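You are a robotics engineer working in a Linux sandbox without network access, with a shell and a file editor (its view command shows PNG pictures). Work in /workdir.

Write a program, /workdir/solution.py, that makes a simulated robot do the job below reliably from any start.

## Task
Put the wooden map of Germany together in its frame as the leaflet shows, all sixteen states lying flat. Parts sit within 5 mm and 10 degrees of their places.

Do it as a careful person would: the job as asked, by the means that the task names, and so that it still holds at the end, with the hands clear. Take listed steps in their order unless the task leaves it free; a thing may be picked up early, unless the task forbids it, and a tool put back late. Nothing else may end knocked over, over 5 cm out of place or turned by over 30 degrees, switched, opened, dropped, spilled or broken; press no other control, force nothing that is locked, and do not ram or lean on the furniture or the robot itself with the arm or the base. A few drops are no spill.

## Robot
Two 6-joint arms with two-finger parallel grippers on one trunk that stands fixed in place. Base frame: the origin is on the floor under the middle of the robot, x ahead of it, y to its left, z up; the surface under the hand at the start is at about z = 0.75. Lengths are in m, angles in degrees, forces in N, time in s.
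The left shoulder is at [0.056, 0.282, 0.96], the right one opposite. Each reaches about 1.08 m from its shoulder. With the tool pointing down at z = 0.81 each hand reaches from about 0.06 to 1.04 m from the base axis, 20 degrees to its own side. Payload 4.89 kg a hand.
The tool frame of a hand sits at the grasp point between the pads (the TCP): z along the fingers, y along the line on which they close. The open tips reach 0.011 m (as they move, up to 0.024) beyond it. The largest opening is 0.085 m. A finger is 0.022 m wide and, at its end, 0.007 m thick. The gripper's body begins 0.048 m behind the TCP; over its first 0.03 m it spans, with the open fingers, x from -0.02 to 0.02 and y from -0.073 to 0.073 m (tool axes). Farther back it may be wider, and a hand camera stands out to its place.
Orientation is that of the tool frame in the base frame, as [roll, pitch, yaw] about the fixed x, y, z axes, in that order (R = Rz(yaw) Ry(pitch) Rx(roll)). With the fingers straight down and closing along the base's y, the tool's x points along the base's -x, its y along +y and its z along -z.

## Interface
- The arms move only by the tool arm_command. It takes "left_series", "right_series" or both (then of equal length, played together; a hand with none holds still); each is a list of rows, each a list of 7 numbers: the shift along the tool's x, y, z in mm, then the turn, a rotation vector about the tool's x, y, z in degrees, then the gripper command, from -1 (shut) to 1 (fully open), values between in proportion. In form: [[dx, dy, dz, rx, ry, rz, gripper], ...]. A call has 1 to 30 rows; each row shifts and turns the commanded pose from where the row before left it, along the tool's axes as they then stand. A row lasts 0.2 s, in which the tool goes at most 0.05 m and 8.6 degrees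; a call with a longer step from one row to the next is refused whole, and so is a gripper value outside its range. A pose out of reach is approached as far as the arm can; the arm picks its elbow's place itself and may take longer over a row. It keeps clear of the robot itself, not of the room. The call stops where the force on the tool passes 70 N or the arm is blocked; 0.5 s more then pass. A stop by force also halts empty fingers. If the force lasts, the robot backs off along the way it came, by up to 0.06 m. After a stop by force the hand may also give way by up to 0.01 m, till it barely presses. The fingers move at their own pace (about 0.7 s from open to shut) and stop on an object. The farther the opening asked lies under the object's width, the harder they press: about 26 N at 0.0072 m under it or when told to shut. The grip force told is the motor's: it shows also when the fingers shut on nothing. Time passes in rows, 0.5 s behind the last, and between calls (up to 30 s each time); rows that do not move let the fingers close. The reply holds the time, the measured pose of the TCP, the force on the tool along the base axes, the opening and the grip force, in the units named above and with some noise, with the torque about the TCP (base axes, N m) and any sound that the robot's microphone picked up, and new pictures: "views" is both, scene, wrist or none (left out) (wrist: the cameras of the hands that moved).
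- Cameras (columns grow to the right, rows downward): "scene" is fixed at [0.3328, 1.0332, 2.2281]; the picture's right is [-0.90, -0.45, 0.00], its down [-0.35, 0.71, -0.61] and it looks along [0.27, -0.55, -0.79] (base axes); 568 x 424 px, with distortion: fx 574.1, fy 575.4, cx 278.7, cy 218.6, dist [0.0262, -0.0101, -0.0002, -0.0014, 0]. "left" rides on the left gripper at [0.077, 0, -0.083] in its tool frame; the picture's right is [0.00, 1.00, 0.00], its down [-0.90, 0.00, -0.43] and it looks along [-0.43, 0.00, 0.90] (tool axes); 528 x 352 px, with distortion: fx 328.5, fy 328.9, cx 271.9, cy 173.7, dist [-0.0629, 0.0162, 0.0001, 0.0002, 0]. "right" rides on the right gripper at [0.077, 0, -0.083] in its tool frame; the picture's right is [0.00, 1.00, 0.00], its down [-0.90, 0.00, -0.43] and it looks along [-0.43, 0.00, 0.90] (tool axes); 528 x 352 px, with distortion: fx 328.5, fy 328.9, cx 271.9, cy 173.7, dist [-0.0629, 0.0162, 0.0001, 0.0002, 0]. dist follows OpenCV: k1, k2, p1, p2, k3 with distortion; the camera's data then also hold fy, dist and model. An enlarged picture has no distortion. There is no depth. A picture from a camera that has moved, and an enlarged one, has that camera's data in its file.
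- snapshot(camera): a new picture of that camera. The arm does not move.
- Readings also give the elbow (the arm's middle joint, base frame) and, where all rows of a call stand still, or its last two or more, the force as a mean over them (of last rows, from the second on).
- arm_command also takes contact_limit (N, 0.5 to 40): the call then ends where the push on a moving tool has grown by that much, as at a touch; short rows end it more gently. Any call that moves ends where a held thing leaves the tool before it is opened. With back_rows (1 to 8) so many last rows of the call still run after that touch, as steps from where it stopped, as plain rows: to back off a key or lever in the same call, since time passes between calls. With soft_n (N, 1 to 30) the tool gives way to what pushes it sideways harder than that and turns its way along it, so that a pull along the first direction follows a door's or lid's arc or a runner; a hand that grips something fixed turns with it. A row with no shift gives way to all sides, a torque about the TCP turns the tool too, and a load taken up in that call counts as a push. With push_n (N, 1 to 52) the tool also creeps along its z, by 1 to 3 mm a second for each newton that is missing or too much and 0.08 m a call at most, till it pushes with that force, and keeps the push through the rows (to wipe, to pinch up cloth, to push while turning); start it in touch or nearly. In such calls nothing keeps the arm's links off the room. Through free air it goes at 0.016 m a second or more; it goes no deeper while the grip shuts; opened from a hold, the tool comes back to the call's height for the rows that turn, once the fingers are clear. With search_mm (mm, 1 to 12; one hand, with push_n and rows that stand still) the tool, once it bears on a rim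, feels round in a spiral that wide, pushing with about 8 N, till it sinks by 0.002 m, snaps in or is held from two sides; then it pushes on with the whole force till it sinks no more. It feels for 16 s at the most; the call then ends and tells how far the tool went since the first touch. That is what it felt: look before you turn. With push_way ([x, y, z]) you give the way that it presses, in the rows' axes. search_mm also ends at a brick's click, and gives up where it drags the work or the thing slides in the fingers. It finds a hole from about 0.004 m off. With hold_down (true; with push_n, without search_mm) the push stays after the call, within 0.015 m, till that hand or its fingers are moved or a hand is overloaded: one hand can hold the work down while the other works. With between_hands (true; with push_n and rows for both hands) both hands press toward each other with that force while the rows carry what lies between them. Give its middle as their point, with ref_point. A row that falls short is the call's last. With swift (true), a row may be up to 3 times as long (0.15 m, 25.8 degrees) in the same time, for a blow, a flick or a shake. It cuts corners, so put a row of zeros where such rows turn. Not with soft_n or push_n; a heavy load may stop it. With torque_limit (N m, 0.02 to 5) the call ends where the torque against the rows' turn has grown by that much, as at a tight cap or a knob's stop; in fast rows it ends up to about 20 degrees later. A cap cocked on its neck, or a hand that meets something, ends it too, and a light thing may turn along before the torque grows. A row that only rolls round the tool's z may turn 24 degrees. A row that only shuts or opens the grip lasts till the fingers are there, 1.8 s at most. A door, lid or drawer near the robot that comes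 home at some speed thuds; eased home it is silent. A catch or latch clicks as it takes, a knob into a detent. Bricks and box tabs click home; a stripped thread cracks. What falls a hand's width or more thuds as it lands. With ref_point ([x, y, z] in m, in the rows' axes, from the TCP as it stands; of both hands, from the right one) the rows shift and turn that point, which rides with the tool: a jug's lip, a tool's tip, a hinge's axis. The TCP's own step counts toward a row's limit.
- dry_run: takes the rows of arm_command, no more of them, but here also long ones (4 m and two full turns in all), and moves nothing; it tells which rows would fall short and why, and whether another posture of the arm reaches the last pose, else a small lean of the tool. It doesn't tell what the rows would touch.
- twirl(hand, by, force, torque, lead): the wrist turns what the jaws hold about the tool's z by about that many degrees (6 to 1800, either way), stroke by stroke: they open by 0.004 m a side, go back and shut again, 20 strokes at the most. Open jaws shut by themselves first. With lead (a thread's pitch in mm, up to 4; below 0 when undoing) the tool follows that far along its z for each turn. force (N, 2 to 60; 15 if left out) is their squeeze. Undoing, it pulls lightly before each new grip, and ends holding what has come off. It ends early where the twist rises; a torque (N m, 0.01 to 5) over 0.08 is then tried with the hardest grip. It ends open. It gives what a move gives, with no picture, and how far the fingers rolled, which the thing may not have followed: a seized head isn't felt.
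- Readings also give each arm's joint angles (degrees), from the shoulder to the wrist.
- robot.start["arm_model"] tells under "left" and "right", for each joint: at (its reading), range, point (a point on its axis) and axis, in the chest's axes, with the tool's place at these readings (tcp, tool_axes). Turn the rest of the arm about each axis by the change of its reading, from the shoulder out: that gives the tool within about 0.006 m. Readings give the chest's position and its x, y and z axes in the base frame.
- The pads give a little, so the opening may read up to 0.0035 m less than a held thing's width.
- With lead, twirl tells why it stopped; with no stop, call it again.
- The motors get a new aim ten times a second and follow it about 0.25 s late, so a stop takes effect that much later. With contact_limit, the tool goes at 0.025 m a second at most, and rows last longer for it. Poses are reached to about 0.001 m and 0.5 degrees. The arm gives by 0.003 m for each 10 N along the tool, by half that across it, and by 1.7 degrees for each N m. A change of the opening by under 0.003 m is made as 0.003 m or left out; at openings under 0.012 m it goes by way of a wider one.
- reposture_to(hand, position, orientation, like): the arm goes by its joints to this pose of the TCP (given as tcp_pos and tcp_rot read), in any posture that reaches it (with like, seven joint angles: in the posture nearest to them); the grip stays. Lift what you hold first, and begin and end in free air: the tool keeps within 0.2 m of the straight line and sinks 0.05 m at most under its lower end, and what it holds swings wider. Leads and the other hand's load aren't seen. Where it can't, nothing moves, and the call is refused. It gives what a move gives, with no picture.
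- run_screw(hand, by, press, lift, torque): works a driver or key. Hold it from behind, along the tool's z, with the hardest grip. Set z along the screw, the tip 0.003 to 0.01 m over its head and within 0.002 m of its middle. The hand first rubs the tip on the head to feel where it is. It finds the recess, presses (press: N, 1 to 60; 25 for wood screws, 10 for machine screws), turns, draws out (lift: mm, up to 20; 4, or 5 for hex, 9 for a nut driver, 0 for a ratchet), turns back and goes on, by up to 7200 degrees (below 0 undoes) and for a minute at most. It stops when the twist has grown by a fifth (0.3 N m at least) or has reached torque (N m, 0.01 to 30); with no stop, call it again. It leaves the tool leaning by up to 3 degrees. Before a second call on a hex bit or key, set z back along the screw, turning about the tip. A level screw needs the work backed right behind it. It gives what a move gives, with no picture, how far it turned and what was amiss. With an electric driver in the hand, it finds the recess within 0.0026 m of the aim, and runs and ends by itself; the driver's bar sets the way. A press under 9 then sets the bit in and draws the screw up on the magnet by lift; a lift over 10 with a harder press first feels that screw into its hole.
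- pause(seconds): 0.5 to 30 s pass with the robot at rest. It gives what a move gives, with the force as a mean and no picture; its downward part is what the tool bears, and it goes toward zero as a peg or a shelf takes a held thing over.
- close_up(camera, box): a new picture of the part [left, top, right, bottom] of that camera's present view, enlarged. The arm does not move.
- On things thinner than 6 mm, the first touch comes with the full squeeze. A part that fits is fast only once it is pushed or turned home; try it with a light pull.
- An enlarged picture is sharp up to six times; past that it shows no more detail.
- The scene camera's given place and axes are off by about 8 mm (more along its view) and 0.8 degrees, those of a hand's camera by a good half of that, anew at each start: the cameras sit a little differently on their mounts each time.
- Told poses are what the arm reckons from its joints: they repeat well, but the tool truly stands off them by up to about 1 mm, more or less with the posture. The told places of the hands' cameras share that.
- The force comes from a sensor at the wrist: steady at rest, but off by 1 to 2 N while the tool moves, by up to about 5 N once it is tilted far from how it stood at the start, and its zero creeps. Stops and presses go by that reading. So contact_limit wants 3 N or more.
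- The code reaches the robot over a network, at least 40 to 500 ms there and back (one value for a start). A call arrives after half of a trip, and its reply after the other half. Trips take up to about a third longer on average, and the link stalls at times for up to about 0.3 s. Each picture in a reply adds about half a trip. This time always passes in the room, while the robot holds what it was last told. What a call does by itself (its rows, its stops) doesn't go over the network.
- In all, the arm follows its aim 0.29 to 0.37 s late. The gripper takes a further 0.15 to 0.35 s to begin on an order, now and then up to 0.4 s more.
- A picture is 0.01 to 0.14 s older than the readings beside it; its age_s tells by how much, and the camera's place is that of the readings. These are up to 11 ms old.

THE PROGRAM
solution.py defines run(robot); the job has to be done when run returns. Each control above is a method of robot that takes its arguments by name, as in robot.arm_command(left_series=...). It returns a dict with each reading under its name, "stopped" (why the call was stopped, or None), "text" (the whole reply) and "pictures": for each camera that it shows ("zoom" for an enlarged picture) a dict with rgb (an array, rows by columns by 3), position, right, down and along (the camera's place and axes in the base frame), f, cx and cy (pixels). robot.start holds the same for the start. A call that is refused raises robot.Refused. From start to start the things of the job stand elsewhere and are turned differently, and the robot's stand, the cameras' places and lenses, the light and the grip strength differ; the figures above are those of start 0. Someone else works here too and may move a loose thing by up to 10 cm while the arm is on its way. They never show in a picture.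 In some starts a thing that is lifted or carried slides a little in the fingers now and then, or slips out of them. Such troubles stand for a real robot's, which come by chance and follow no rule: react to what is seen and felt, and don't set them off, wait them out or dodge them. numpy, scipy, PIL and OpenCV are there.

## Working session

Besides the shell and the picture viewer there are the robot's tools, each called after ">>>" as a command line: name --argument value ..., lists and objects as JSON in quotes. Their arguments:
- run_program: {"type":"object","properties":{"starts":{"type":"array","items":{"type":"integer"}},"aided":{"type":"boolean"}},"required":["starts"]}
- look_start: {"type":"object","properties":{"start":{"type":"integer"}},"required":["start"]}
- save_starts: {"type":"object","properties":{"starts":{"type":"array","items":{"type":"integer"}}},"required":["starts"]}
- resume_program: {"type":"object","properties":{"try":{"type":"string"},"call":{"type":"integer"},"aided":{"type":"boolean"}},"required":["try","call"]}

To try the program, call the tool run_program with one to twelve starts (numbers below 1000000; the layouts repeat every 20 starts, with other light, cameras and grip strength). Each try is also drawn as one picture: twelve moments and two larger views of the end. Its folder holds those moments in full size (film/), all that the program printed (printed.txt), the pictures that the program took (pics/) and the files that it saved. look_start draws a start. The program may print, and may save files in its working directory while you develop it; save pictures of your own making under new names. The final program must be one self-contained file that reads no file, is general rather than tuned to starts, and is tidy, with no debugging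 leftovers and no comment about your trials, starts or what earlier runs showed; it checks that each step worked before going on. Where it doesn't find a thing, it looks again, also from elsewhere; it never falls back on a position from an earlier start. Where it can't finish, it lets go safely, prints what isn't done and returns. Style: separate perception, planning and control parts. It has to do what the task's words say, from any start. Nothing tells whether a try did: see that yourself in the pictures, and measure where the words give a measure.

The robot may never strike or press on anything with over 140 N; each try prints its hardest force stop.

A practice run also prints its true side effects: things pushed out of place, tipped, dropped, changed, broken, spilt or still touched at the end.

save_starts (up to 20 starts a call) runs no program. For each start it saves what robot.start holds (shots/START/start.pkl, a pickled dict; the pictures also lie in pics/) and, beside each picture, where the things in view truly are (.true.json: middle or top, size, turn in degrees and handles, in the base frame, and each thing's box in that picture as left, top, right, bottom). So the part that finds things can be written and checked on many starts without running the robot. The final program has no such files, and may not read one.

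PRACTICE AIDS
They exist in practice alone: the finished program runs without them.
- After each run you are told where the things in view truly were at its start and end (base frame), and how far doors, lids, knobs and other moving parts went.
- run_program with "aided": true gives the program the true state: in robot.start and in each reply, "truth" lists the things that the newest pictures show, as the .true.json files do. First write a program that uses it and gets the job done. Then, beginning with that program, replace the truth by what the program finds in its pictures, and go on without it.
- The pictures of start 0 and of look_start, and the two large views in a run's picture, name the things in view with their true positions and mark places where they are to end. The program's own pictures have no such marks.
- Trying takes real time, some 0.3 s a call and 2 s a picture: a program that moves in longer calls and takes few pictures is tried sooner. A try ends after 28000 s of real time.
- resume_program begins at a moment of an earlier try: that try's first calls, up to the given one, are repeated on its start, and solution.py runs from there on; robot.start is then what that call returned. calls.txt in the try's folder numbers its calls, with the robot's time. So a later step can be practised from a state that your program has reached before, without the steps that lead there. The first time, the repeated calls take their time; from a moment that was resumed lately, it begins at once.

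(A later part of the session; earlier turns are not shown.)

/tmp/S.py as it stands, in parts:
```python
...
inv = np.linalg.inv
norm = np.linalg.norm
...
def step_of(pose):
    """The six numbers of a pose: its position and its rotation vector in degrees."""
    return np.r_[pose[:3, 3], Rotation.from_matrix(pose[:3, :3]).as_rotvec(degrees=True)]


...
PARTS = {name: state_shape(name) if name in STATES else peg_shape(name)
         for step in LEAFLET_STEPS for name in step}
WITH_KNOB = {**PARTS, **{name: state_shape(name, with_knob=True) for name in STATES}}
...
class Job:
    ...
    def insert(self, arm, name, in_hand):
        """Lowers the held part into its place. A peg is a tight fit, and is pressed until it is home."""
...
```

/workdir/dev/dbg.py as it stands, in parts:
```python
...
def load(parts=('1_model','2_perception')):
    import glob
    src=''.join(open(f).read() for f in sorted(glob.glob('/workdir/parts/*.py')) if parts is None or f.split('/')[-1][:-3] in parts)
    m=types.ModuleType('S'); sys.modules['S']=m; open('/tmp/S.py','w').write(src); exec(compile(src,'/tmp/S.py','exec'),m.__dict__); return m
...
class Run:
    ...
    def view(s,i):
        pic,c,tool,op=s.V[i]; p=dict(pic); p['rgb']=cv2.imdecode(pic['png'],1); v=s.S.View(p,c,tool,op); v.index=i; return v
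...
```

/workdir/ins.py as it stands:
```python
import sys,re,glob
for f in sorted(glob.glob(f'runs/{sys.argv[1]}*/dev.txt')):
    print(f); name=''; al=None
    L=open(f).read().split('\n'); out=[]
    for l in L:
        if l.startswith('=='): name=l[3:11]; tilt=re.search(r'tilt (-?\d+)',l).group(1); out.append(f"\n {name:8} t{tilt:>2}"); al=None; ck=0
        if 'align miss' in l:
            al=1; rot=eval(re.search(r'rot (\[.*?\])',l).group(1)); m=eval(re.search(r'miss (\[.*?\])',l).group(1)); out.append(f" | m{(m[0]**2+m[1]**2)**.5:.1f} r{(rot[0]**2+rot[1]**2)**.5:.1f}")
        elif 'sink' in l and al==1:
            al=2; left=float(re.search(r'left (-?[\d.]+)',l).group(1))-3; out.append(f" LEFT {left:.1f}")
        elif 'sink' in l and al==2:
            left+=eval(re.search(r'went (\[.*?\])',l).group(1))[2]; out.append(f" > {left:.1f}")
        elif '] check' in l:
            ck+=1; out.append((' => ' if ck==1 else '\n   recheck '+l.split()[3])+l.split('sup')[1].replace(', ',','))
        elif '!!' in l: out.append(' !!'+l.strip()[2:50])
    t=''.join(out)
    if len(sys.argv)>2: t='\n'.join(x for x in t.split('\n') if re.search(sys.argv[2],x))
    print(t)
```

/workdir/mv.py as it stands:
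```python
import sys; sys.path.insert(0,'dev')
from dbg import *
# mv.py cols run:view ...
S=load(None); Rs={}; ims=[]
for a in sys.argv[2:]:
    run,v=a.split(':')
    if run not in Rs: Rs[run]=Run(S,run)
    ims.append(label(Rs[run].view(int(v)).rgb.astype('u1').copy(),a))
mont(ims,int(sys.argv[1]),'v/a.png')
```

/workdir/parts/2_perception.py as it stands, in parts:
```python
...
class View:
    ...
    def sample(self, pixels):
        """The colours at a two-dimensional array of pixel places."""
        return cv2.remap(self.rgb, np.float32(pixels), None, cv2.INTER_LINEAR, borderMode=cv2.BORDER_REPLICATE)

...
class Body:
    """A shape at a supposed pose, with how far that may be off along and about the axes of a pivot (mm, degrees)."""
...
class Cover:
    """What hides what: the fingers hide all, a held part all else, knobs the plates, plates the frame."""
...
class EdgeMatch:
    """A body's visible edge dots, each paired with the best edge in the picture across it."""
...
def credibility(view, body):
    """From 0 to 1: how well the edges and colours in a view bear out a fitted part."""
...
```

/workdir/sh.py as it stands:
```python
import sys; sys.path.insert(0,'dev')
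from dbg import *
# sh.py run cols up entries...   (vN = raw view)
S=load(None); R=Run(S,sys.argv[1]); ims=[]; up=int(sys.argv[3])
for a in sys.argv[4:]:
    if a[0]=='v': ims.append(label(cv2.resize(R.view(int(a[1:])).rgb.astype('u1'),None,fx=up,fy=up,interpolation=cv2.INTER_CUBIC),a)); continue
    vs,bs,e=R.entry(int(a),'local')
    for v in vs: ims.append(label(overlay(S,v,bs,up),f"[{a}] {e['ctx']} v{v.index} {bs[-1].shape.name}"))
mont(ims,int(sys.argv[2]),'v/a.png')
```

```bash
cd /workdir && grep -h "Bremen\|Hamburg\|Berlin" runs/013_start20[189]/dev.txt runs/013_start212/dev.txt | grep "lying\|tilted" | awk '{for(i=1;i<=NF;i++) if($i=="cred" && $(i+1)>0.68) print}' | cut -c1-120 | head -70
```

```text
  [5] lying v11 Bremen sup 0.69/118 cred 0.69 at [503.7, 172.9, 754.0] -0.0 lean 0.0 moved [-0.1, 0.7, 1.0]
  [8] lying v15 Berlin sup 0.97/114 cred 0.97 at [675.9, 240.4, 754.0] 0.0 lean 0.0 moved [0.0, -0.2, -0.2]
  [9] lying v21 Hamburg sup 0.94/114 cred 0.94 at [802.6, -304.1, 754.0] 0.7 lean 0.0 moved [-2.0, 0.1, 1.2]
  [10] lying v23 Bremen sup 1.00/116 cred 1.00 at [705.6, -371.0, 753.9] -4.3 lean 0.0 moved [0.9, -1.2, 0.4]
  [458] lying v387 Berlin sup 0.99/116 cred 0.99 at [675.9, 240.4, 754.0] 0.0 lean 0.0 moved [-0.1, -0.0, -0.0]
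  [465] lying v394 Bremen sup 0.99/116 cred 0.99 at [705.5, -373.1, 753.9] -8.4 lean 0.0 moved [-0.1, -2.2, -0.1]
  [468] lying v398 Bremen sup 0.98/114 cred 0.98 at [704.6, -370.1, 753.9] 2.0 lean 0.0 moved [-0.2, 0.2, 1.1]
  [469] lying v399 Bremen sup 0.96/116 cred 0.96 at [704.4, -369.9, 753.9] 1.3 lean 0.0 moved [-0.1, 0.2, -0.0]
  [476] tilted v408 Bremen sup 0.91/119 cred 0.91 at [700.6, -373.4, 757.8] 1.3 lean 16.1
  [477] lying v409 Bremen sup 0.76/114 cred 0.76 at [699.8, -373.6, 757.4] 1.2 lean 16.3 moved [-0.8, -0.2, -0.3]
  [491] tilted v423 Bremen sup 0.78/117 cred 0.78 at [698.5, -373.2, 758.0] 1.2 lean 14.0
  [493] tilted v424 Bremen sup 0.78/117 cred 0.78 at [698.8, -373.3, 756.1] -1.0 lean 15.0
  [495] tilted v425 Bremen sup 0.80/117 cred 0.80 at [698.7, -373.3, 756.7] -0.6 lean 14.6
  [496] lying v426 Bremen sup 0.84/116 cred 0.84 at [698.6, -373.2, 756.9] -0.7 lean 14.8 moved [-0.1, 0.1, 0.2]
  [510] tilted v440 Bremen sup 0.79/117 cred 0.79 at [697.2, -374.2, 761.0] 1.2 lean 14.7
  [512] tilted v442 Bremen sup 0.88/115 cred 0.88 at [697.4, -374.5, 755.7] 0.2 lean 18.2
  [515] tilted v445 Bremen sup 0.79/117 cred 0.79 at [697.3, -374.3, 760.9] 1.1 lean 14.8
  [517] tilted v446 Bremen sup 0.83/117 cred 0.83 at [697.1, -374.3, 761.2] 0.9 lean 14.8
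  [520] tilted v449 Bremen sup 0.78/115 cred 0.78 at [698.6, -373.9, 758.2] 0.3 lean 12.3
  [525] lying v455 Bremen sup 0.70/116 cred 0.70 at [698.7, -372.5, 754.0] -0.0 lean 0.0 moved [-0.9, -0.8, 0.4]
  [526] tilted v455 Bremen sup 0.93/115 cred 0.93 at [697.6, -374.7, 755.9] -3.3 lean 17.8
  [527] lying v456 Hamburg sup 1.00/116 cred 1.00 at [802.1, -305.9, 753.9] -0.0 lean 0.0 moved [-0.5, -1.7, -0.1]
  [540] lying v470 Hamburg sup 0.99/115 cred 0.99 at [800.7, -303.7, 753.9] 0.2 lean 0.0 moved [-0.3, -0.1, 1.2]
  [541] lying v471 Hamburg sup 1.00/114 cred 1.00 at [800.9, -303.5, 753.9] -0.6 lean 0.0 moved [0.2, 0.2, -0.0]
  [550] lying v481 Hamburg sup 0.87/114 cred 0.87 at [745.5, 8.2, 758.0] -0.1 lean 0.0 moved [-3.4, 0.2, 4.8]
  [551] tilted v481 Hamburg sup 0.85/114 cred 0.85 at [745.6, 8.2, 757.5] -0.0 lean 0.4
  [552] lying v482 Hamburg sup 0.99/116 cred 0.99 at [745.7, 8.6, 757.9] -0.5 lean 0.1 moved [0.2, 0.5, -0.1]
  [559] lying v489 Bremen sup 0.79/116 cred 0.79 at [697.4, -374.5, 756.4] -3.4 lean 17.8 moved [-0.3, 0.2, 0.5]
  [563] tilted v493 Bremen sup 0.78/116 cred 0.78 at [696.2, -374.0, 756.8] 0.4 lean 11.4
  [567] tilted v498 Bremen sup 0.90/115 cred 0.90 at [695.9, -374.5, 754.9] -1.1 lean 12.9
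  [582] tilted v513 Bremen sup 0.81/116 cred 0.81 at [693.4, -375.5, 757.0] 0.1 lean 10.8
  [590] lying v540 Bremen sup 0.71/119 cred 0.71 at [427.0, -103.9, 754.0] 0.0 lean 0.0 moved [0.4, 2.5, 0.2]
  [603] lying v570 Bremen sup 0.71/119 cred 0.71 at [422.5, -89.3, 754.0] -0.0 lean 0.0 moved [1.3, 4.2, 1.1]
  [612] lying v599 Bremen sup 0.70/118 cred 0.70 at [420.6, -89.5, 754.0] 0.0 lean 0.0 moved [0.2, 2.5, 0.9]
  [613] lying v600 Bremen sup 0.75/115 cred 0.75 at [421.6, -88.3, 754.0] 0.0 lean 0.0 moved [0.9, 1.2, -0.0]
  [835] lying v757 Bremen sup 0.75/120 cred 0.75 at [426.7, -104.6, 754.0] 0.0 lean 0.0 moved [0.1, 1.5, 0.7]
  [838] tilted v766 Bremen sup 0.75/117 cred 0.75 at [732.5, 39.6, 758.5] -0.4 lean 7.5
  [847] tilted v790 Bremen sup 0.76/117 cred 0.76 at [732.6, 40.1, 758.5] -0.4 lean 7.4
  [1004] tilted v898 Bremen sup 0.75/117 cred 0.75 at [732.3, 39.9, 758.5] -0.1 lean 7.3
  [1008] lying v915 Bremen sup 0.71/119 cred 0.71 at [420.3, -90.4, 754.0] 0.0 lean 0.0 moved [0.6, 0.9, 1.0]
  [1011] tilted v924 Bremen sup 0.75/117 cred 0.75 at [732.7, 39.8, 758.5] -0.4 lean 7.2
  [1018] lying v942 Bremen sup 0.71/120 cred 0.71 at [915.4, 664.8, 754.0] -0.0 lean 0.0 moved [-0.6, -0.1, 0.9]
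  [1020] lying v945 Bremen sup 0.78/117 cred 0.78 at [971.1, 655.6, 754.0] 0.0 lean 0.0 moved [3.0, 0.5, 0.7]
  [1021] tilted v945 Bremen sup 0.84/115 cred 0.84 at [966.9, 653.0, 760.8] 5.1 lean 33.1
  [1022] lying v946 Bremen sup 0.81/118 cred 0.81 at [971.2, 656.5, 754.0] 0.0 lean 0.0 moved [0.1, 0.9, -0.0]
  [1023] lying v948 Bremen sup 0.69/116 cred 0.69 at [908.8, 680.5, 754.0] -0.0 lean 0.0 moved [-1.5, 3.1, 1.2]
  [1024] tilted v948 Bremen sup 0.78/115 cred 0.78 at [908.9, 680.7, 751.7] 0.0 lean 1.7
  [1025] lying v950 Bremen sup 0.72/115 cred 0.72 at [905.2, 682.3, 754.0] 0.0 lean 0.0 moved [-2.9, -0.7, 1.1]
  [1026] tilted v950 Bremen sup 0.79/116 cred 0.79 at [910.2, 680.4, 756.8] 0.0 lean 32.5
  [1028] lying v953 Bremen sup 0.74/118 cred 0.74 at [965.1, 672.3, 754.0] -0.0 lean 0.0 moved [0.1, 0.9, 0.7]
  [1029] tilted v953 Bremen sup 0.87/118 cred 0.87 at [958.8, 669.7, 761.6] -0.1 lean 30.3
  [1030] lying v954 Bremen sup 0.81/119 cred 0.81 at [957.8, 668.3, 762.1] -0.1 lean 30.3 moved [-1.0, -1.4, 0.4]
  [1032] tilted v956 Bremen sup 0.81/119 cred 0.81 at [956.3, 654.1, 764.2] 6.5 lean 35.1
  [1035] tilted v959 Bremen sup 0.73/117 cred 0.73 at [897.3, 659.7, 754.5] 0.0 lean 9.6
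  [1037] tilted v961 Bremen sup 0.77/114 cred 0.77 at [903.8, 664.5, 761.1] -0.0 lean 32.3
  [1039] tilted v962 Bremen sup 0.74/117 cred 0.74 at [896.3, 661.2, 754.9] 0.0 lean 9.4
  [1040] lying v963 Bremen sup 0.73/115 cred 0.73 at [897.2, 664.9, 763.0] -0.0 lean 0.0 moved [-0.6, 0.0, 1.8]
  [1041] tilted v963 Bremen sup 0.77/115 cred 0.77 at [897.7, 665.7, 760.8] 0.3 lean 17.0
  [1043] lying v966 Bremen sup 0.75/116 cred 0.75 at [1005.0, 656.6, 754.0] 0.0 lean 0.0 moved [0.2, 1.7, 1.3]
  [1044] tilted v966 Bremen sup 0.86/118 cred 0.86 at [1002.9, 657.4, 753.7] 3.1 lean 8.5
  [1045] lying v967 Bremen sup 0.83/117 cred 0.83 at [1005.7, 657.2, 753.2] 3.1 lean 8.5 moved [2.8, -0.2, -0.5]
  [1047] tilted v970 Bremen sup 0.74/115 cred 0.74 at [901.3, 655.4, 760.2] -0.0 lean 32.4
  [1048] lying v972 Bremen sup 0.80/100 cred 0.80 at [1003.0, 651.3, 754.0] 0.0 lean 0.0 moved [2.8, -0.8, 0.7]
  [1049] tilted v972 Bremen sup 0.82/116 cred 0.82 at [1001.6, 654.0, 753.5] 0.4 lean 23.1
  [1050] lying v973 Bremen sup 0.76/119 cred 0.76 at [1003.9, 652.9, 754.0] 0.0 lean 0.0 moved [0.9, 1.6, -0.0]
  [1052] tilted v975 Bremen sup 0.75/119 cred 0.75 at [922.4, 572.9, 759.7] 1.5 lean 31.4
  [1054] tilted v976 Bremen sup 0.72/119 cred 0.72 at [894.6, 647.6, 758.4] -1.7 lean 20.0
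  [1056] tilted v977 Bremen sup 0.72/116 cred 0.72 at [896.9, 649.5, 758.0] 1.8 lean 19.6
  [1057] lying v978 Bremen sup 0.70/116 cred 0.70 at [906.7, 658.5, 763.0] 0.0 lean 0.0 moved [-1.1, -0.0, 1.9]
  [1058] tilted v978 Bremen sup 0.73/114 cred 0.73 at [905.8, 659.1, 756.1] -0.2 lean 6.5
```

```bash
cd /workdir && python3 mv.py 4 013_start201:{11,408,540,600,757,766,944,945,953,966,972,976}; sed -n '/\[465\]/,/\[477\]/p' runs/013_start201/dev.txt | cut -c1-160
```

```text
  [465] lying v394 Bremen sup 0.99/116 cred 0.99 at [705.5, -373.1, 753.9] -8.4 lean 0.0 moved [-0.1, -2.2, -0.1]
      sink 20.0 went [0.8, -0.2, -20.2] left -0.2 F [-1.1, 0.0, 1.9] op 25.7
  [466] held v395 Bremen sup 0.93/87 slid [-0.42, 0.26, -0.13] [-0.0, 0.0, -0.0] off [-0.6, 0.8, 38.0, 0.2, 0.0, 119.9]
     [467] register v395 frame 0.48/233 [-0.5, 1.2, 0.1, 0.1, -0.3, -0.1] nb 0.9 0.1 0.7 0.5 0.8 1.0 0.9 1.0
  !! move: the arm fell short t=3118.9 at [734.0, 40.0, 807.0] op 12.1
  !! insert: the arm fell short t=3118.9
      sink 56.9 went [0.7, -0.1, -44.2] left 12.7 F [-0.6, 0.4, 2.2] op 12.1
  [468] lying v398 Bremen sup 0.98/114 cred 0.98 at [704.6, -370.1, 753.9] 2.0 lean 0.0 moved [-0.2, 0.2, 1.1]
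recognise right v397 missing [] t=3140.0
== Bremen right cost 2.4 tilt -0 heading 52->21 direct True t=3140.0 cpu=143
  [469] lying v399 Bremen sup 0.96/116 cred 0.96 at [704.4, -369.9, 753.9] 1.3 lean 0.0 moved [-0.1, 0.2, -0.0]
      sink 20.0 went [0.3, 0.1, -20.0] left 0.0 F [-1.2, 0.0, 1.9] op 25.7
  [470] held v400 Bremen sup 0.97/88 slid [0.03, 0.31, -0.0] [-0.0, 0.0, -0.0] off [-0.4, -0.6, 37.3, 0.0, -0.3, 60.1]
     [471] register v400 frame 0.55/234 [-0.1, 0.0, 0.0, 0.0, 0.0, -0.0] nb 0.8 0.1 0.8 0.7 0.8 1.0 0.8 1.0
  [472] held v402 Bremen sup 0.99/93 slid [3.25, 0.16, -1.8] [0.0, 15.2, 0.0] off [0.5, -1.8, 16.0, -15.3, 2.8, 59.7]
     [473] register v402 frame 0.41/152 [0.2, -0.0, 0.1, 0.0, 0.1, 0.0] nb 0.6 0.1 0.7 0.5 0.9 0.7
      align miss [0.48, 0.16, 1.89] rot [-1.6, -0.0, 0.2] aim [1.5, -0.8, -1.9]
      sink 14.9 went [0.0, 0.0, 0.4] left 15.3 F [-1.7, 0.2, 2.7] op 12.1
  [474] held v404 Bremen sup 0.70/88 slid [-0.37, 0.12, -0.1] [0.0, -0.1, -0.0] off [0.1, -0.9, 12.5, 0.0, -0.1, 59.2]
  !! register: the frame is not where it was t=3175.7
  !! sight: the frame is not where it was t=3175.7
  !! insert: the frame is not where it was t=3175.7
      sink 56.2 went [0.2, -0.6, -40.3] left 15.9 F [-0.9, 0.4, 2.6] op 12.1
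  [475] lying v408 Bremen sup 0.54/114 cred 0.54 at [702.5, -372.2, 754.0] -0.0 lean 0.0 moved [1.3, -0.0, -0.4]
  [476] tilted v408 Bremen sup 0.91/119 cred 0.91 at [700.6, -373.4, 757.8] 1.3 lean 16.1
recognise right v407 missing [] t=3205.0
== Bremen right cost 3.2 tilt -0 heading -128->21 direct True t=3205.0 cpu=148
  [477] lying v409 Bremen sup 0.76/114 cred 0.76 at [699.8, -373.6, 757.4] 1.2 lean 16.3 moved [-0.8, -0.2, -0.3]
```

View /workdir/v/a.png

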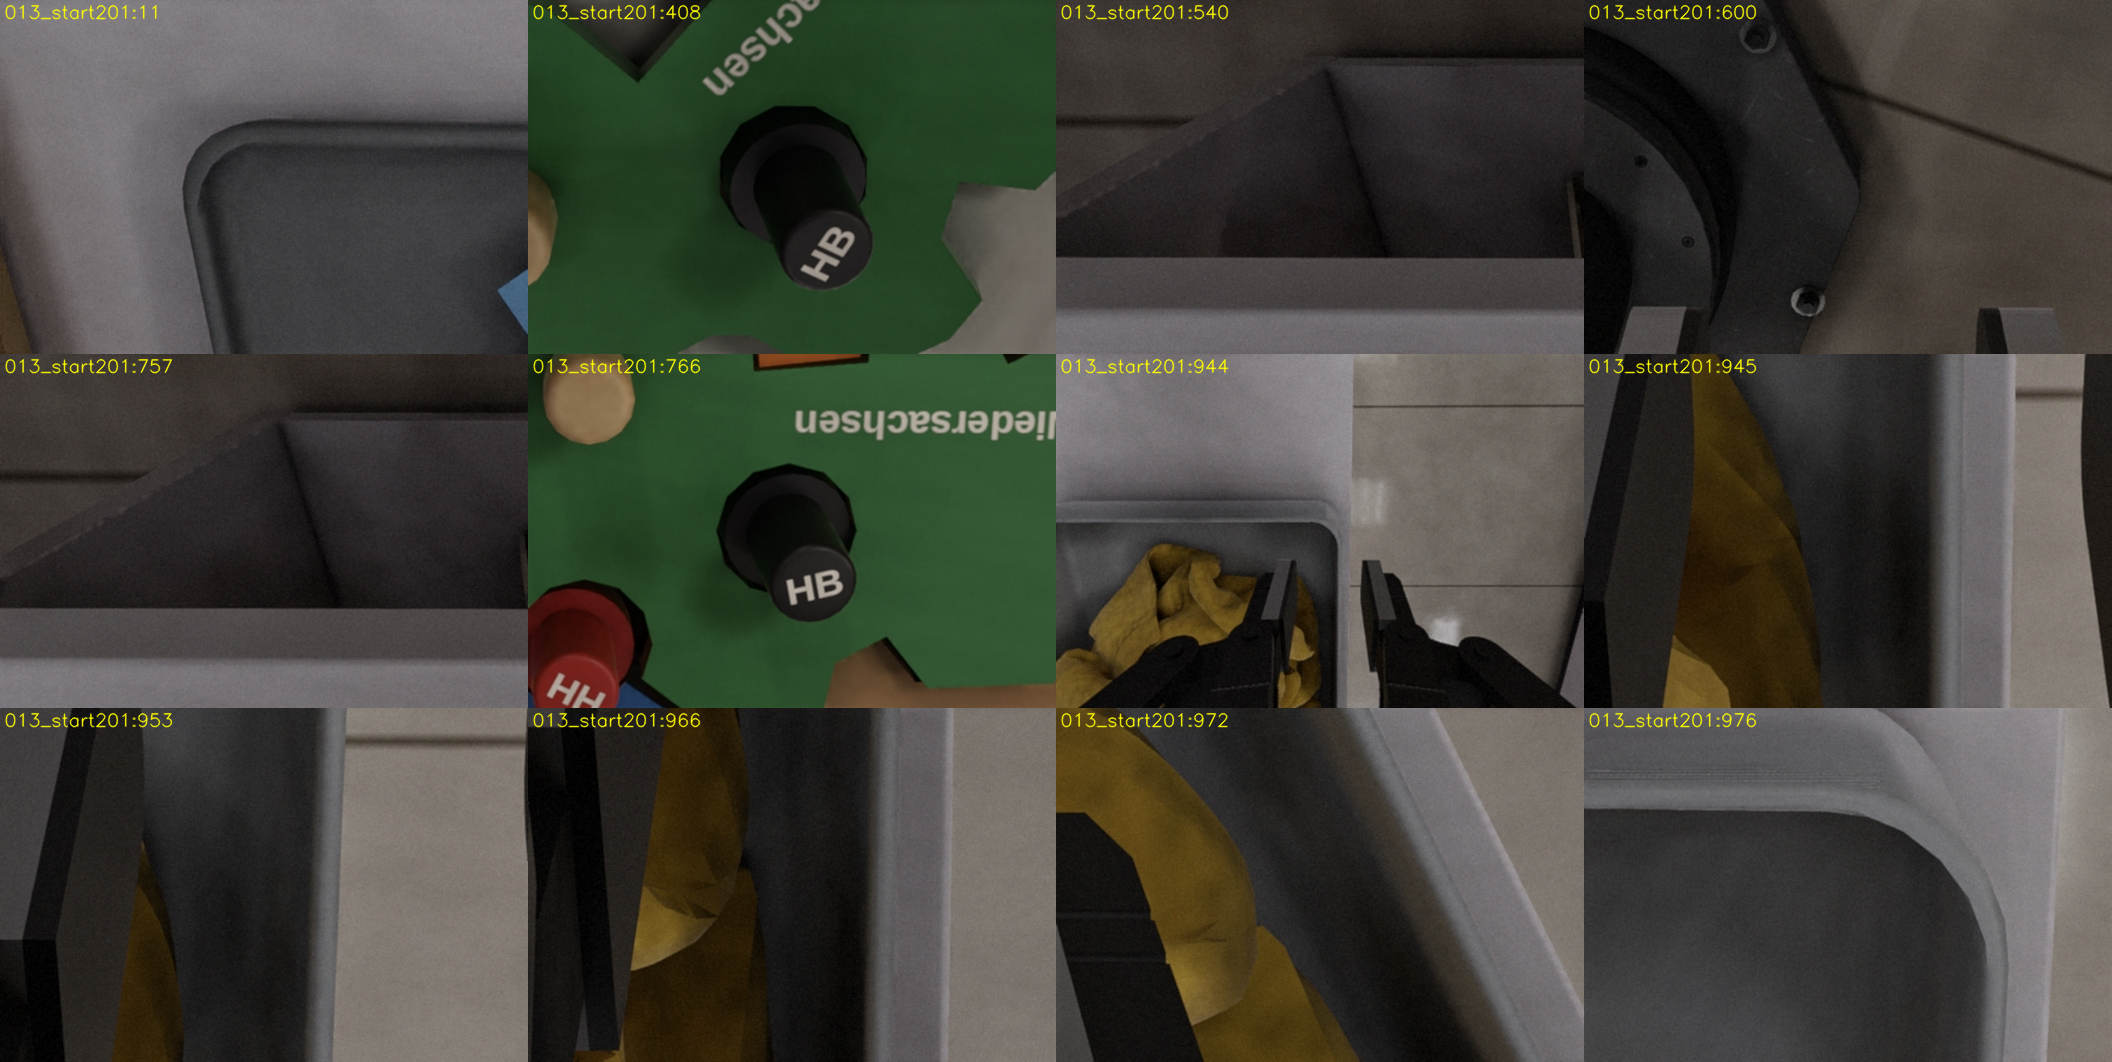

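```bash
cd /workdir && cat > t24.py <<'EOF'
import sys,time,glob,re; sys.path.insert(0,'dev')
from dbg import *
S=load(None); r=lambda x,n=2: np.round(x,n).tolist()
def contrast(view,body):
    m=S.EdgeMatch(view,body,S.Cover(view,[body]),0)
    if len(m.points)<5: return np.zeros(5)
    sm=cv2.GaussianBlur(view.rgb,(0,0),max(0.6,0.25*m.scale)); keep=view.rgb; view.rgb=sm
    h=max(1.5,0.7*m.scale)*m.across
    a,b=(np.log(view.sample((m.pixels+s*h)[None])[0]+20) for s in(-1,1)); view.rgb=keep
    c=S.norm(a-b,axis=1); return np.percentile(c,[25,40,50,60,75])
rows=[]
for f in sorted(glob.glob('runs/01[23]_*/log.pkl')):
    run=f.split('/')[1]; R=Run(S,run)
    for k,e in enumerate(R.L):
        if e['ctx'] not in('lying','tilted'): continue
        b=e['bodies'][0]; n=b['name']
        if b['support']<0.62: continue
        v=R.view(e['views'][0]); body=S.Body(S.WITH_KNOB[n] if e['ctx']=='tilted' else S.PARTS[n],b['pose'],np.ones(6)); body.support=b['support']; body.seen=b['seen']
        cr=S.credibility(v,body)
        if cr<0.6: continue
        rows.append((run,k,e['views'][0],n,e['ctx'],cr,contrast(v,body),b['pose'][:3,3]))
pickle.dump(rows,open('/tmp/rows.pkl','wb'))
for n in S.PARTS:
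    for name,sel in (('hi',lambda c:c>=0.9),('lo',lambda c:c<0.9)):
        a=np.array([x[6] for x in rows if x[3]==n and sel(x[5])])
        if len(a) and (S.PARTS[n].is_small or name=='hi'): print(n[:10],name,len(a),'median contrast pct',r(np.percentile(a[:,2],[0,10,50,90,100])),'p75',r(np.percentile(a[:,4],[0,10,50,90,100])))
EOF
time python3 t24.py
```

```text
North Rhin hi 45 median contrast pct [0.37, 0.56, 0.74, 0.91, 0.97] p75 [0.49, 0.73, 1.03, 1.29, 1.53]
Saxony-Anh hi 27 median contrast pct [0.46, 0.51, 0.64, 0.77, 0.79] p75 [0.56, 0.72, 0.82, 0.95, 1.31]
Brandenbur hi 60 median contrast pct [0.46, 0.54, 0.73, 0.92, 1.07] p75 [0.55, 0.79, 1.08, 1.31, 1.57]
Lower Saxo hi 27 median contrast pct [0.49, 0.54, 0.65, 1.02, 1.36] p75 [0.67, 0.73, 0.9, 1.46, 1.7]
Mecklenbur hi 26 median contrast pct [0.52, 0.57, 0.63, 0.67, 1.14] p75 [0.58, 0.64, 0.82, 1.08, 1.93]
Schleswig- hi 23 median contrast pct [0.55, 0.59, 0.75, 0.88, 0.99] p75 [0.76, 0.77, 1.01, 1.21, 1.22]
Bavaria hi 22 median contrast pct [0.68, 0.75, 1.08, 1.36, 1.4] p75 [0.9, 1.02, 1.33, 1.63, 1.91]
Baden-Wuer hi 24 median contrast pct [1.06, 1.12, 1.27, 1.42, 1.44] p75 [1.19, 1.24, 1.44, 1.63, 1.69]
Saarland hi 21 median contrast pct [0.54, 0.62, 0.7, 0.78, 0.8] p75 [0.71, 0.71, 0.88, 0.99, 1.07]
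Saarland lo 10 median contrast pct [0.51, 0.54, 0.76, 0.81, 0.83] p75 [0.71, 0.75, 0.87, 0.95, 1.08]
Rhineland- hi 31 median contrast pct [0.38, 0.46, 0.55, 0.64, 1.09] p75 [0.64, 0.73, 1.06, 1.29, 1.47]
Hesse hi 44 median contrast pct [0.36, 0.38, 0.7, 1.16, 1.48] p75 [0.55, 0.66, 0.97, 1.37, 1.87]
Thuringia hi 31 median contrast pct [0.29, 0.34, 0.53, 1.24, 1.7] p75 [0.41, 0.68, 0.84, 1.69, 2.03]
Saxony hi 45 median contrast pct [0.45, 0.6, 0.66, 0.89, 0.95] p75 [0.53, 0.79, 0.85, 1.02, 1.25]
Berlin hi 43 median contrast pct [0.88, 0.95, 1.13, 1.23, 1.27] p75 [0.95, 1.03, 1.33, 1.41, 1.43]
Berlin lo 54 median contrast pct [0.18, 0.23, 0.5, 0.92, 0.98] p75 [0.41, 0.43, 1.05, 1.36, 1.46]
Bremen hi 33 median contrast pct [0.6, 1.36, 1.47, 1.56, 1.77] p75 [0.98, 1.55, 1.73, 1.88, 1.94]
Bremen lo 82 median contrast pct [0.03, 0.04, 0.07, 0.7, 0.91] p75 [0.06, 0.09, 0.16, 1.04, 1.47]
Hamburg hi 31 median contrast pct [0.58, 0.86, 1.12, 1.21, 1.27] p75 [0.92, 1.07, 1.28, 1.41, 1.48]
Hamburg lo 4 median contrast pct [0.35, 0.36, 0.49, 0.61, 0.61] p75 [0.71, 0.71, 0.85, 1.01, 1.01]
real	0m7.952s
user	0m7.165s
sys	0m0.654s
```

```bash
cd /workdir && python3 ins.py 013_start20[4789] '\| .*\| ' | cut -c1-260 | head -50;  python3 ins.py 013_start212 '\| .*\| ' | cut -c1-260; awk '/== Lower Saxony/{n++} n==2||n==3' runs/013_start204/dev.txt | cut -c1-190 | head -48
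```

```text
runs/013_start204/dev.txt
 Lower Sa t-0 | m0.1 r1.2 LEFT 4.7 | m0.2 r0.8 LEFT 5.5 | m0.2 r0.4 LEFT 5.9 | m0.2 r0.2 LEFT 6.9 | m0.0 r0.8 LEFT 6.8 !! insert: it does not go in t=401.2 > -25.9
 Lower Sa t-0 | m0.2 r0.8 LEFT 5.1 | m0.1 r0.6 LEFT 5.9 | m0.1 r1.1 LEFT 7.0 | m0.1 r0.8 LEFT 7.1 | m0.1 r0.3 LEFT 7.0 !! insert: it does not go in t=483.8 > -25.1
 Rhinelan t-0 | m0.3 r1.3 LEFT 7.5 | m0.0 r0.4 LEFT 8.3 | m0.1 r0.9 LEFT 8.7 | m0.2 r0.9 LEFT 9.4 | m0.2 r0.2 LEFT 7.5 !! insert: it does not go in t=943.4 > -36.3
 Rhinelan t-0 | m0.1 r0.3 LEFT 6.2 | m0.2 r0.6 LEFT -0.5 =>  0.81/126 off [0.8,-1.0,-0.4,-1.4,-0.5,-0.1]
runs/013_start207/dev.txt
 Thuringi t-0 | m0.2 r0.5 LEFT 6.7 | m0.1 r0.1 LEFT 6.2 | m0.1 r0.4 LEFT 6.9 | m0.1 r0.5 LEFT -0.1 =>  1.00/129 off [1.1,-1.2,0.3,0.2,0.4,-0.3]
runs/013_start208/dev.txt

runs/013_start209/dev.txt
 North Rh t-0 | m0.2 r0.1 LEFT 6.0 | m0.2 r0.4 LEFT 6.2 | m0.2 r1.4 LEFT 6.9 | m0.4 r0.8 LEFT 6.8 | m0.5 r1.2 LEFT 6.9 !! insert: it does not go in t=1754.9 > 4.2
 North Rh t-0 | m0.1 r1.1 LEFT 6.1 | m0.2 r0.2 LEFT 5.8 | m0.2 r0.0 LEFT 8.8 | m0.7 r1.9 LEFT 10.3 | m0.1 r0.4 LEFT 10.2 !! insert: it does not go in t=1828.5 > -20.3
 North Rh t-0 | m0.1 r0.5 LEFT 7.0 | m0.1 r0.4 LEFT 6.8 | m0.2 r0.1 LEFT 8.8 | m0.2 r0.1 LEFT 10.8 | m0.1 r0.3 LEFT 9.9 !! insert: it does not go in t=1907.2 > -22.0
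 North Rh t-0 | m0.1 r0.5 LEFT 6.0 | m0.2 r0.6 LEFT 5.7 | m0.2 r0.9 LEFT 6.0 | m0.2 r0.6 LEFT 7.6 | m0.2 r0.6 LEFT 7.0 !! insert: it does not go in t=1984.8 > -27.0
 North Rh t-0 | m0.2 r0.3 LEFT 7.8 | m0.2 r0.4 LEFT 9.1 | m0.2 r0.1 LEFT 7.2 !! sight: it is not seen in the fingers t=2045.2 !! insert: it is not seen in the fingers t=2045.2 > -26.6
 North Rh t-0 | m0.2 r0.5 LEFT 6.6 | m0.1 r0.1 LEFT 8.8 | m0.2 r0.3 LEFT 10.2 | m0.2 r0.1 LEFT 8.4 | m0.2 r0.7 LEFT 9.8 !! insert: it does not go in t=2117.5 > -11.3
 North Rh t-0 | m0.1 r0.9 LEFT 5.9 | m0.1 r1.0 LEFT 5.7 | m0.3 r1.0 LEFT 6.6 | m0.5 r1.5 LEFT 7.1 | m0.1 r1.1 LEFT 10.7 !! insert: it does not go in t=2208.0 > -18.1
 North Rh t-0 | m0.1 r0.6 LEFT 6.0 | m0.2 r0.6 LEFT 5.7 | m0.3 r0.9 LEFT 7.9 | m0.5 r1.6 LEFT 7.1 | m0.1 r1.0 LEFT 6.2 !! insert: it does not go in t=2295.2 > -4.6
 North Rh t-0 | m0.2 r2.1 LEFT 6.8 | m0.2 r0.4 LEFT 6.5 | m0.1 r0.5 LEFT 6.4 | m0.2 r0.8 LEFT 10.5 | m0.2 r0.2 LEFT 9.9 !! insert: it does not go in t=2376.3 > -23.8
 North Rh t-0 | m0.1 r0.1 LEFT 9.8 | m0.1 r0.5 LEFT 7.6 | m0.1 r0.8 LEFT 9.6 | m0.2 r0.2 LEFT 9.4 | m0.0 r0.3 LEFT 10.2 !! insert: it does not go in t=2447.5 > -23.3
 North Rh t-0 | m0.1 r1.1 LEFT 5.8 | m0.1 r0.6 LEFT 6.0 | m0.0 r1.1 LEFT 6.1 | m0.2 r0.2 LEFT 5.3 | m0.2 r0.1 LEFT 6.4 !! insert: it does not go in t=2578.6 > -27.1
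runs/013_start212/dev.txt

== Lower Saxony left cost 1.2 tilt -0 heading -106->-88 direct True t=340.4 cpu=15
  [39] lying v47 Lower Saxo sup 0.97/263 cred 0.97 at [696.8, -2.0, 764.5] -105.6 lean 0.3 moved [0.0, -0.4, -0.1]
      sink 20.0 went [0.4, 0.0, -20.1] left -0.1 F [0.6, -0.6, 0.2] op 25.9
  [40] held v48 Lower Saxo sup 0.94/276 slid [0.11, -0.56, -0.01] [0.2, -0.1, -0.6] off [-0.2, 0.2, 37.8, -0.0, -0.3, 0.4]
     [41] register v48 frame 1.00/382 [0.1, -0.8, -0.3, 0.0, 0.0, -0.0] nb 0.2 1.0
  [42] held v49 Lower Saxo sup 0.92/276 slid [0.09, 0.02, -0.1] [-0.1, 0.2, -0.1] off [0.2, 0.6, 9.9, 0.3, 0.1, 0.4]
     [43] register v49 frame 0.99/277 [0.1, 0.1, 0.2, 0.0, -0.0, -0.0] nb 0.1
      align miss [-0.13, 0.07, -0.29] rot [0.3, 1.2, -0.1] aim [-0.6, 0.1, 0.3]
      sink 12.7 went [-0.3, -0.5, -5.0] left 7.7 F [0.9, -0.5, 0.3] op 11.8
  [44] held v50 Lower Saxo sup 0.90/301 slid [1.22, 0.18, -0.1] [0.4, 5.0, -0.3] off [-0.6, 0.0, 10.1, -0.4, 4.9, 0.2]
     [45] register v50 frame 0.99/273 [-0.1, -0.1, -0.1, -0.0, 0.0, 0.0] nb 0.2
      align miss [-0.17, -0.09, -0.2] rot [0.0, 0.8, 0.2] aim [-0.3, 0.1, 0.2]
      sink 12.8 went [-0.2, -0.3, -4.3] left 8.5 F [0.9, -0.6, -0.7] op 11.8
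  [46] held v51 Lower Saxo sup 0.90/310 slid [0.52, 0.1, -0.29] [0.1, 3.5, -0.4] off [-0.8, 0.4, 10.3, -0.1, 3.5, 0.6]
     [47] register v51 frame 0.99/279 [0.0, 0.1, 0.1, 0.0, 0.0, 0.0] nb 0.1
      align miss [-0.06, -0.23, 0.38] rot [-0.4, 0.2, -0.0] aim [-0.1, 0.0, -0.4]
      sink 13.4 went [0.1, -0.4, -4.5] left 8.9 F [1.4, -0.4, 0.4] op 11.8
  [48] held v52 Lower Saxo sup 0.94/313 slid [0.69, -0.31, -0.06] [0.1, 2.7, -0.4] off [-0.9, -0.3, 9.9, 0.0, 2.7, 0.4]
     [49] register v52 frame 0.99/294 [-0.0, -0.1, -0.1, -0.0, -0.0, -0.0] nb 0.1 1.0
      align miss [-0.12, 0.1, -0.11] rot [-0.2, 0.0, 0.2] aim [0.1, -0.2, 0.1]
      sink 12.9 went [0.2, -0.1, -3.0] left 9.9 F [1.1, -0.2, -0.3] op 11.8
  [50] held v53 Lower Saxo sup 0.94/313 slid [0.14, 0.04, 0.15] [-0.1, 0.3, 0.1] off [0.4, -0.6, 9.8, 0.0, 0.1, 0.2]
     [51] register v53 frame 0.99/308 [0.1, -0.1, -0.0, 0.0, -0.0, 0.0] nb 0.1 0.9
      align miss [-0.02, 0.01, -0.3] rot [-0.6, 0.5, -0.2] aim [-0.3, -0.4, 0.3]
      sink 12.7 went [0.1, -0.1, -2.9] left 9.8 F [1.1, -0.2, 0.2] op 11.8
  !! insert: it does not go in t=401.2
      sink 55.9 went [-0.3, -0.2, -32.7] left 23.2 F [0.7, -0.5, 1.1] op 11.8
  [52] lying v55 Lower Saxo sup 0.99/217 cred 0.99 at [697.2, -0.9, 764.9] -101.3 lean 0.3 moved [-0.4, -0.1, 0.8]
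recognise right v54 missing [] t=425.9
== Lower Saxony right cost 1.8 tilt -0 heading 89->102 direct True t=425.9 cpu=16
  [53] lying v56 Lower Saxo sup 1.00/229 cred 1.00 at [697.3, -0.6, 764.7] -101.2 lean 0.3 moved [0.1, 0.4, -0.2]
      sink 20.0 went [0.1, 0.4, -20.5] left -0.5 F [0.1, -0.3, 0.2] op 25.9
  [54] held v57 Lower Saxo sup 0.94/204 slid [-0.1, -0.02, -0.36] [-0.0, 0.3, 0.6] off [-0.8, -0.1, 38.5, -0.0, -0.0, -0.5]
     [55] register v57 frame 0.99/397 [-0.3, 0.7, 0.6, 0.0, 0.0, 0.0] nb 1.0 1.0
  [56] held v58 Lower Saxo sup 0.90/194 slid [-0.07, -0.52, 0.19] [0.1, -0.1, -0.1] off [-1.2, -0.0, 9.5, 0.0, 0.1, 0.0]
     [57] register v58 frame 0.99/303 [-0.2, 0.2, -0.4, 0.0, -0.0, -0.0] nb 1.0 1.0
      align miss [-0.01, 0.15, -0.03] rot [0.8, 0.1, -0.0] aim [-0.0, 0.3, 0.0]
      sink 13.0 went [0.3, 0.2, -4.9] left 8.1 F [0.1, 0.5, 1.1] op 11.5
  [58] held v59 Lower Saxo sup 0.90/204 slid [-0.83, 0.35, -0.37] [-0.2, -5.4, -1.4] off [-0.8, -0.5, 10.1, -1.2, 5.4, 1.4]
     [59] register v59 frame 0.99/304 [0.2, -0.0, -0.0, 0.0, 0.0, -0.0] nb 1.0 1.0
      align miss [0.03, 0.11, 0.15] rot [-0.6, -0.2, 0.2] aim [0.1, -0.4, -0.1]
      sink 13.2 went [0.3, -0.4, -4.3] left 8.9 F [0.3, 0.0, 0.3] op 11.5
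  [60] held v60 Lower Saxo sup 0.91/196 slid [-1.36, 0.5, -0.63] [0.2, -4.8, -0.8] off [-1.8, -0.8, 10.4, -0.4, 4.9, 1.1]
     [61] register v60 frame 0.99/314 [-0.2, -0.2, 0.3, -0.0, 0.0, 0.0] nb 1.0 1.0
      align miss [-0.05, 0.03, 0.54] rot [0.4, 1.0, 0.0] aim [-0.3, -0.5, -0.6]
      sink 13.5 went [0.3, -0.3, -3.5] left 10.0 F [0.2, -0.1, 1.6] op 11.5
  [62] held v61 Lower Saxo sup 0.98/196 slid [0.05, -0.39, 0.4] [0.2, -0.8, -0.2] off [-0.5, 0.5, 8.9, 0.0, 0.8, 0.4]
     [63] register v61 frame 1.00/294 [-0.1, 0.2, -0.4, -0.0, -0.0, -0.0] nb 1.0 1.0
```

```bash
cd /workdir && cat > t25.py <<'EOF'
import sys; sys.path.insert(0,'dev')
from dbg import *
S=load(None); r=lambda x,n=1: np.round(x,n).tolist()
R=Run(S,sys.argv[1])
for k in map(int,sys.argv[2:]):
    e=R.L[k]; print(k,e['ctx'],[(b['name'][:9],b['seen'],round(b['support'],1),r(S.step_of(S.inv(S.PARTS[b['name']].home)@b['local'])[[0,1,5]])) for b in e['bodies'][1:] if b['child'] and b['seen']>5])
EOF
python3 t25.py 013_start204 41 43 55 57 63; awk '/== Lower Saxony/{n++} n==4' runs/013_start204/dev.txt | cut -c1-190 | head -11; grep "\] check" runs/013_start204/dev.txt | head -4; python3 sh.py 013_start204 2 2 v46 v47 v49 v58
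```

```text
41 register [('North Rhi', 125, np.float64(0.2), [0.7, -0.7, 0.5]), ('Brandenbu', 26, np.float64(1.0), [0.5, 0.0, -0.1])]
43 register [('North Rhi', 124, np.float64(0.1), [0.4, -0.9, 0.3]), ('Saxony-An', 8, np.float64(1.0), [0.3, -0.3, 0.3]), ('Brandenbu', 20, np.float64(1.0), [0.7, -0.0, -0.2])]
55 register [('Saxony-An', 166, np.float64(1.0), [0.4, -0.3, 0.2]), ('Brandenbu', 120, np.float64(1.0), [0.7, 0.0, 0.1])]
57 register [('North Rhi', 17, np.float64(0.5), [0.5, -0.8, 0.1]), ('Saxony-An', 166, np.float64(1.0), [0.4, -0.3, 0.2]), ('Brandenbu', 116, np.float64(1.0), [0.7, -0.0, 0.2])]
63 register [('North Rhi', 19, np.float64(0.4), [0.3, -0.7, 0.1]), ('Saxony-An', 166, np.float64(1.0), [0.4, -0.3, 0.2]), ('Brandenbu', 123, np.float64(1.0), [0.8, 0.2, 0.1])]
== Lower Saxony right cost 2.2 tilt -6 heading 21->32 direct True t=503.1 cpu=19
  [67] lying v65 Lower Saxo sup 1.00/242 cred 1.00 at [696.8, -2.2, 765.3] -99.3 lean 0.4 moved [-0.0, -0.1, 0.2]
      sink 20.0 went [-0.2, 0.3, -19.1] left 0.9 F [0.2, -0.2, -0.1] op 26.3
  [68] held v66 Lower Saxo sup 0.91/202 slid [-0.75, 0.53, 0.26] [0.1, -0.9, 0.4] off [-0.6, 0.1, 38.1, 0.7, 0.6, -0.7]
     [69] register v66 frame 1.00/269 [-0.1, 0.1, 0.1, 0.0, 0.0, 0.0] nb 1.0 1.0 1.0
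  [70] held v67 Lower Saxo sup 0.97/209 slid [0.53, 0.07, 0.12] [-0.1, 0.6, 0.1] off [1.4, -0.9, 10.4, -0.5, -0.4, 0.2]
     [71] register v67 frame 1.00/204 [-0.1, -0.3, -0.1, -0.0, 0.0, -0.0] nb 1.0 0.9 1.0
      align miss [-0.05, -0.08, 0.39] rot [0.3, -0.8, -0.2] aim [0.6, 0.3, -0.4]
      sink 13.4 went [0.4, 0.1, -10.2] left 3.2 F [-0.2, -0.1, 0.8] op 11.5
     [72] register v68 frame 0.99/301 [0.0, 0.1, 0.0, 0.0, -0.0, -0.0] nb 1.0 1.0 1.0
  [73] check v68 Lower Saxo sup 0.94/242 off [1.3, -0.2, 0.7, -0.4, 0.5, 0.9]
  [16] check v29 North Rhin sup 1.00/178 off [0.4, -0.6, -0.1, 0.2, -0.2, 0.1]
  [26] check v36 Saxony-Anh sup 0.99/131 off [0.2, -0.1, -0.5, 0.5, 0.2, 0.1]
  [36] check v43 Brandenbur sup 0.99/202 off [0.2, -0.0, -0.7, 0.3, -0.2, 0.0]
  [73] check v68 Lower Saxo sup 0.94/242 off [1.3, -0.2, 0.7, -0.4, 0.5, 0.9]
```

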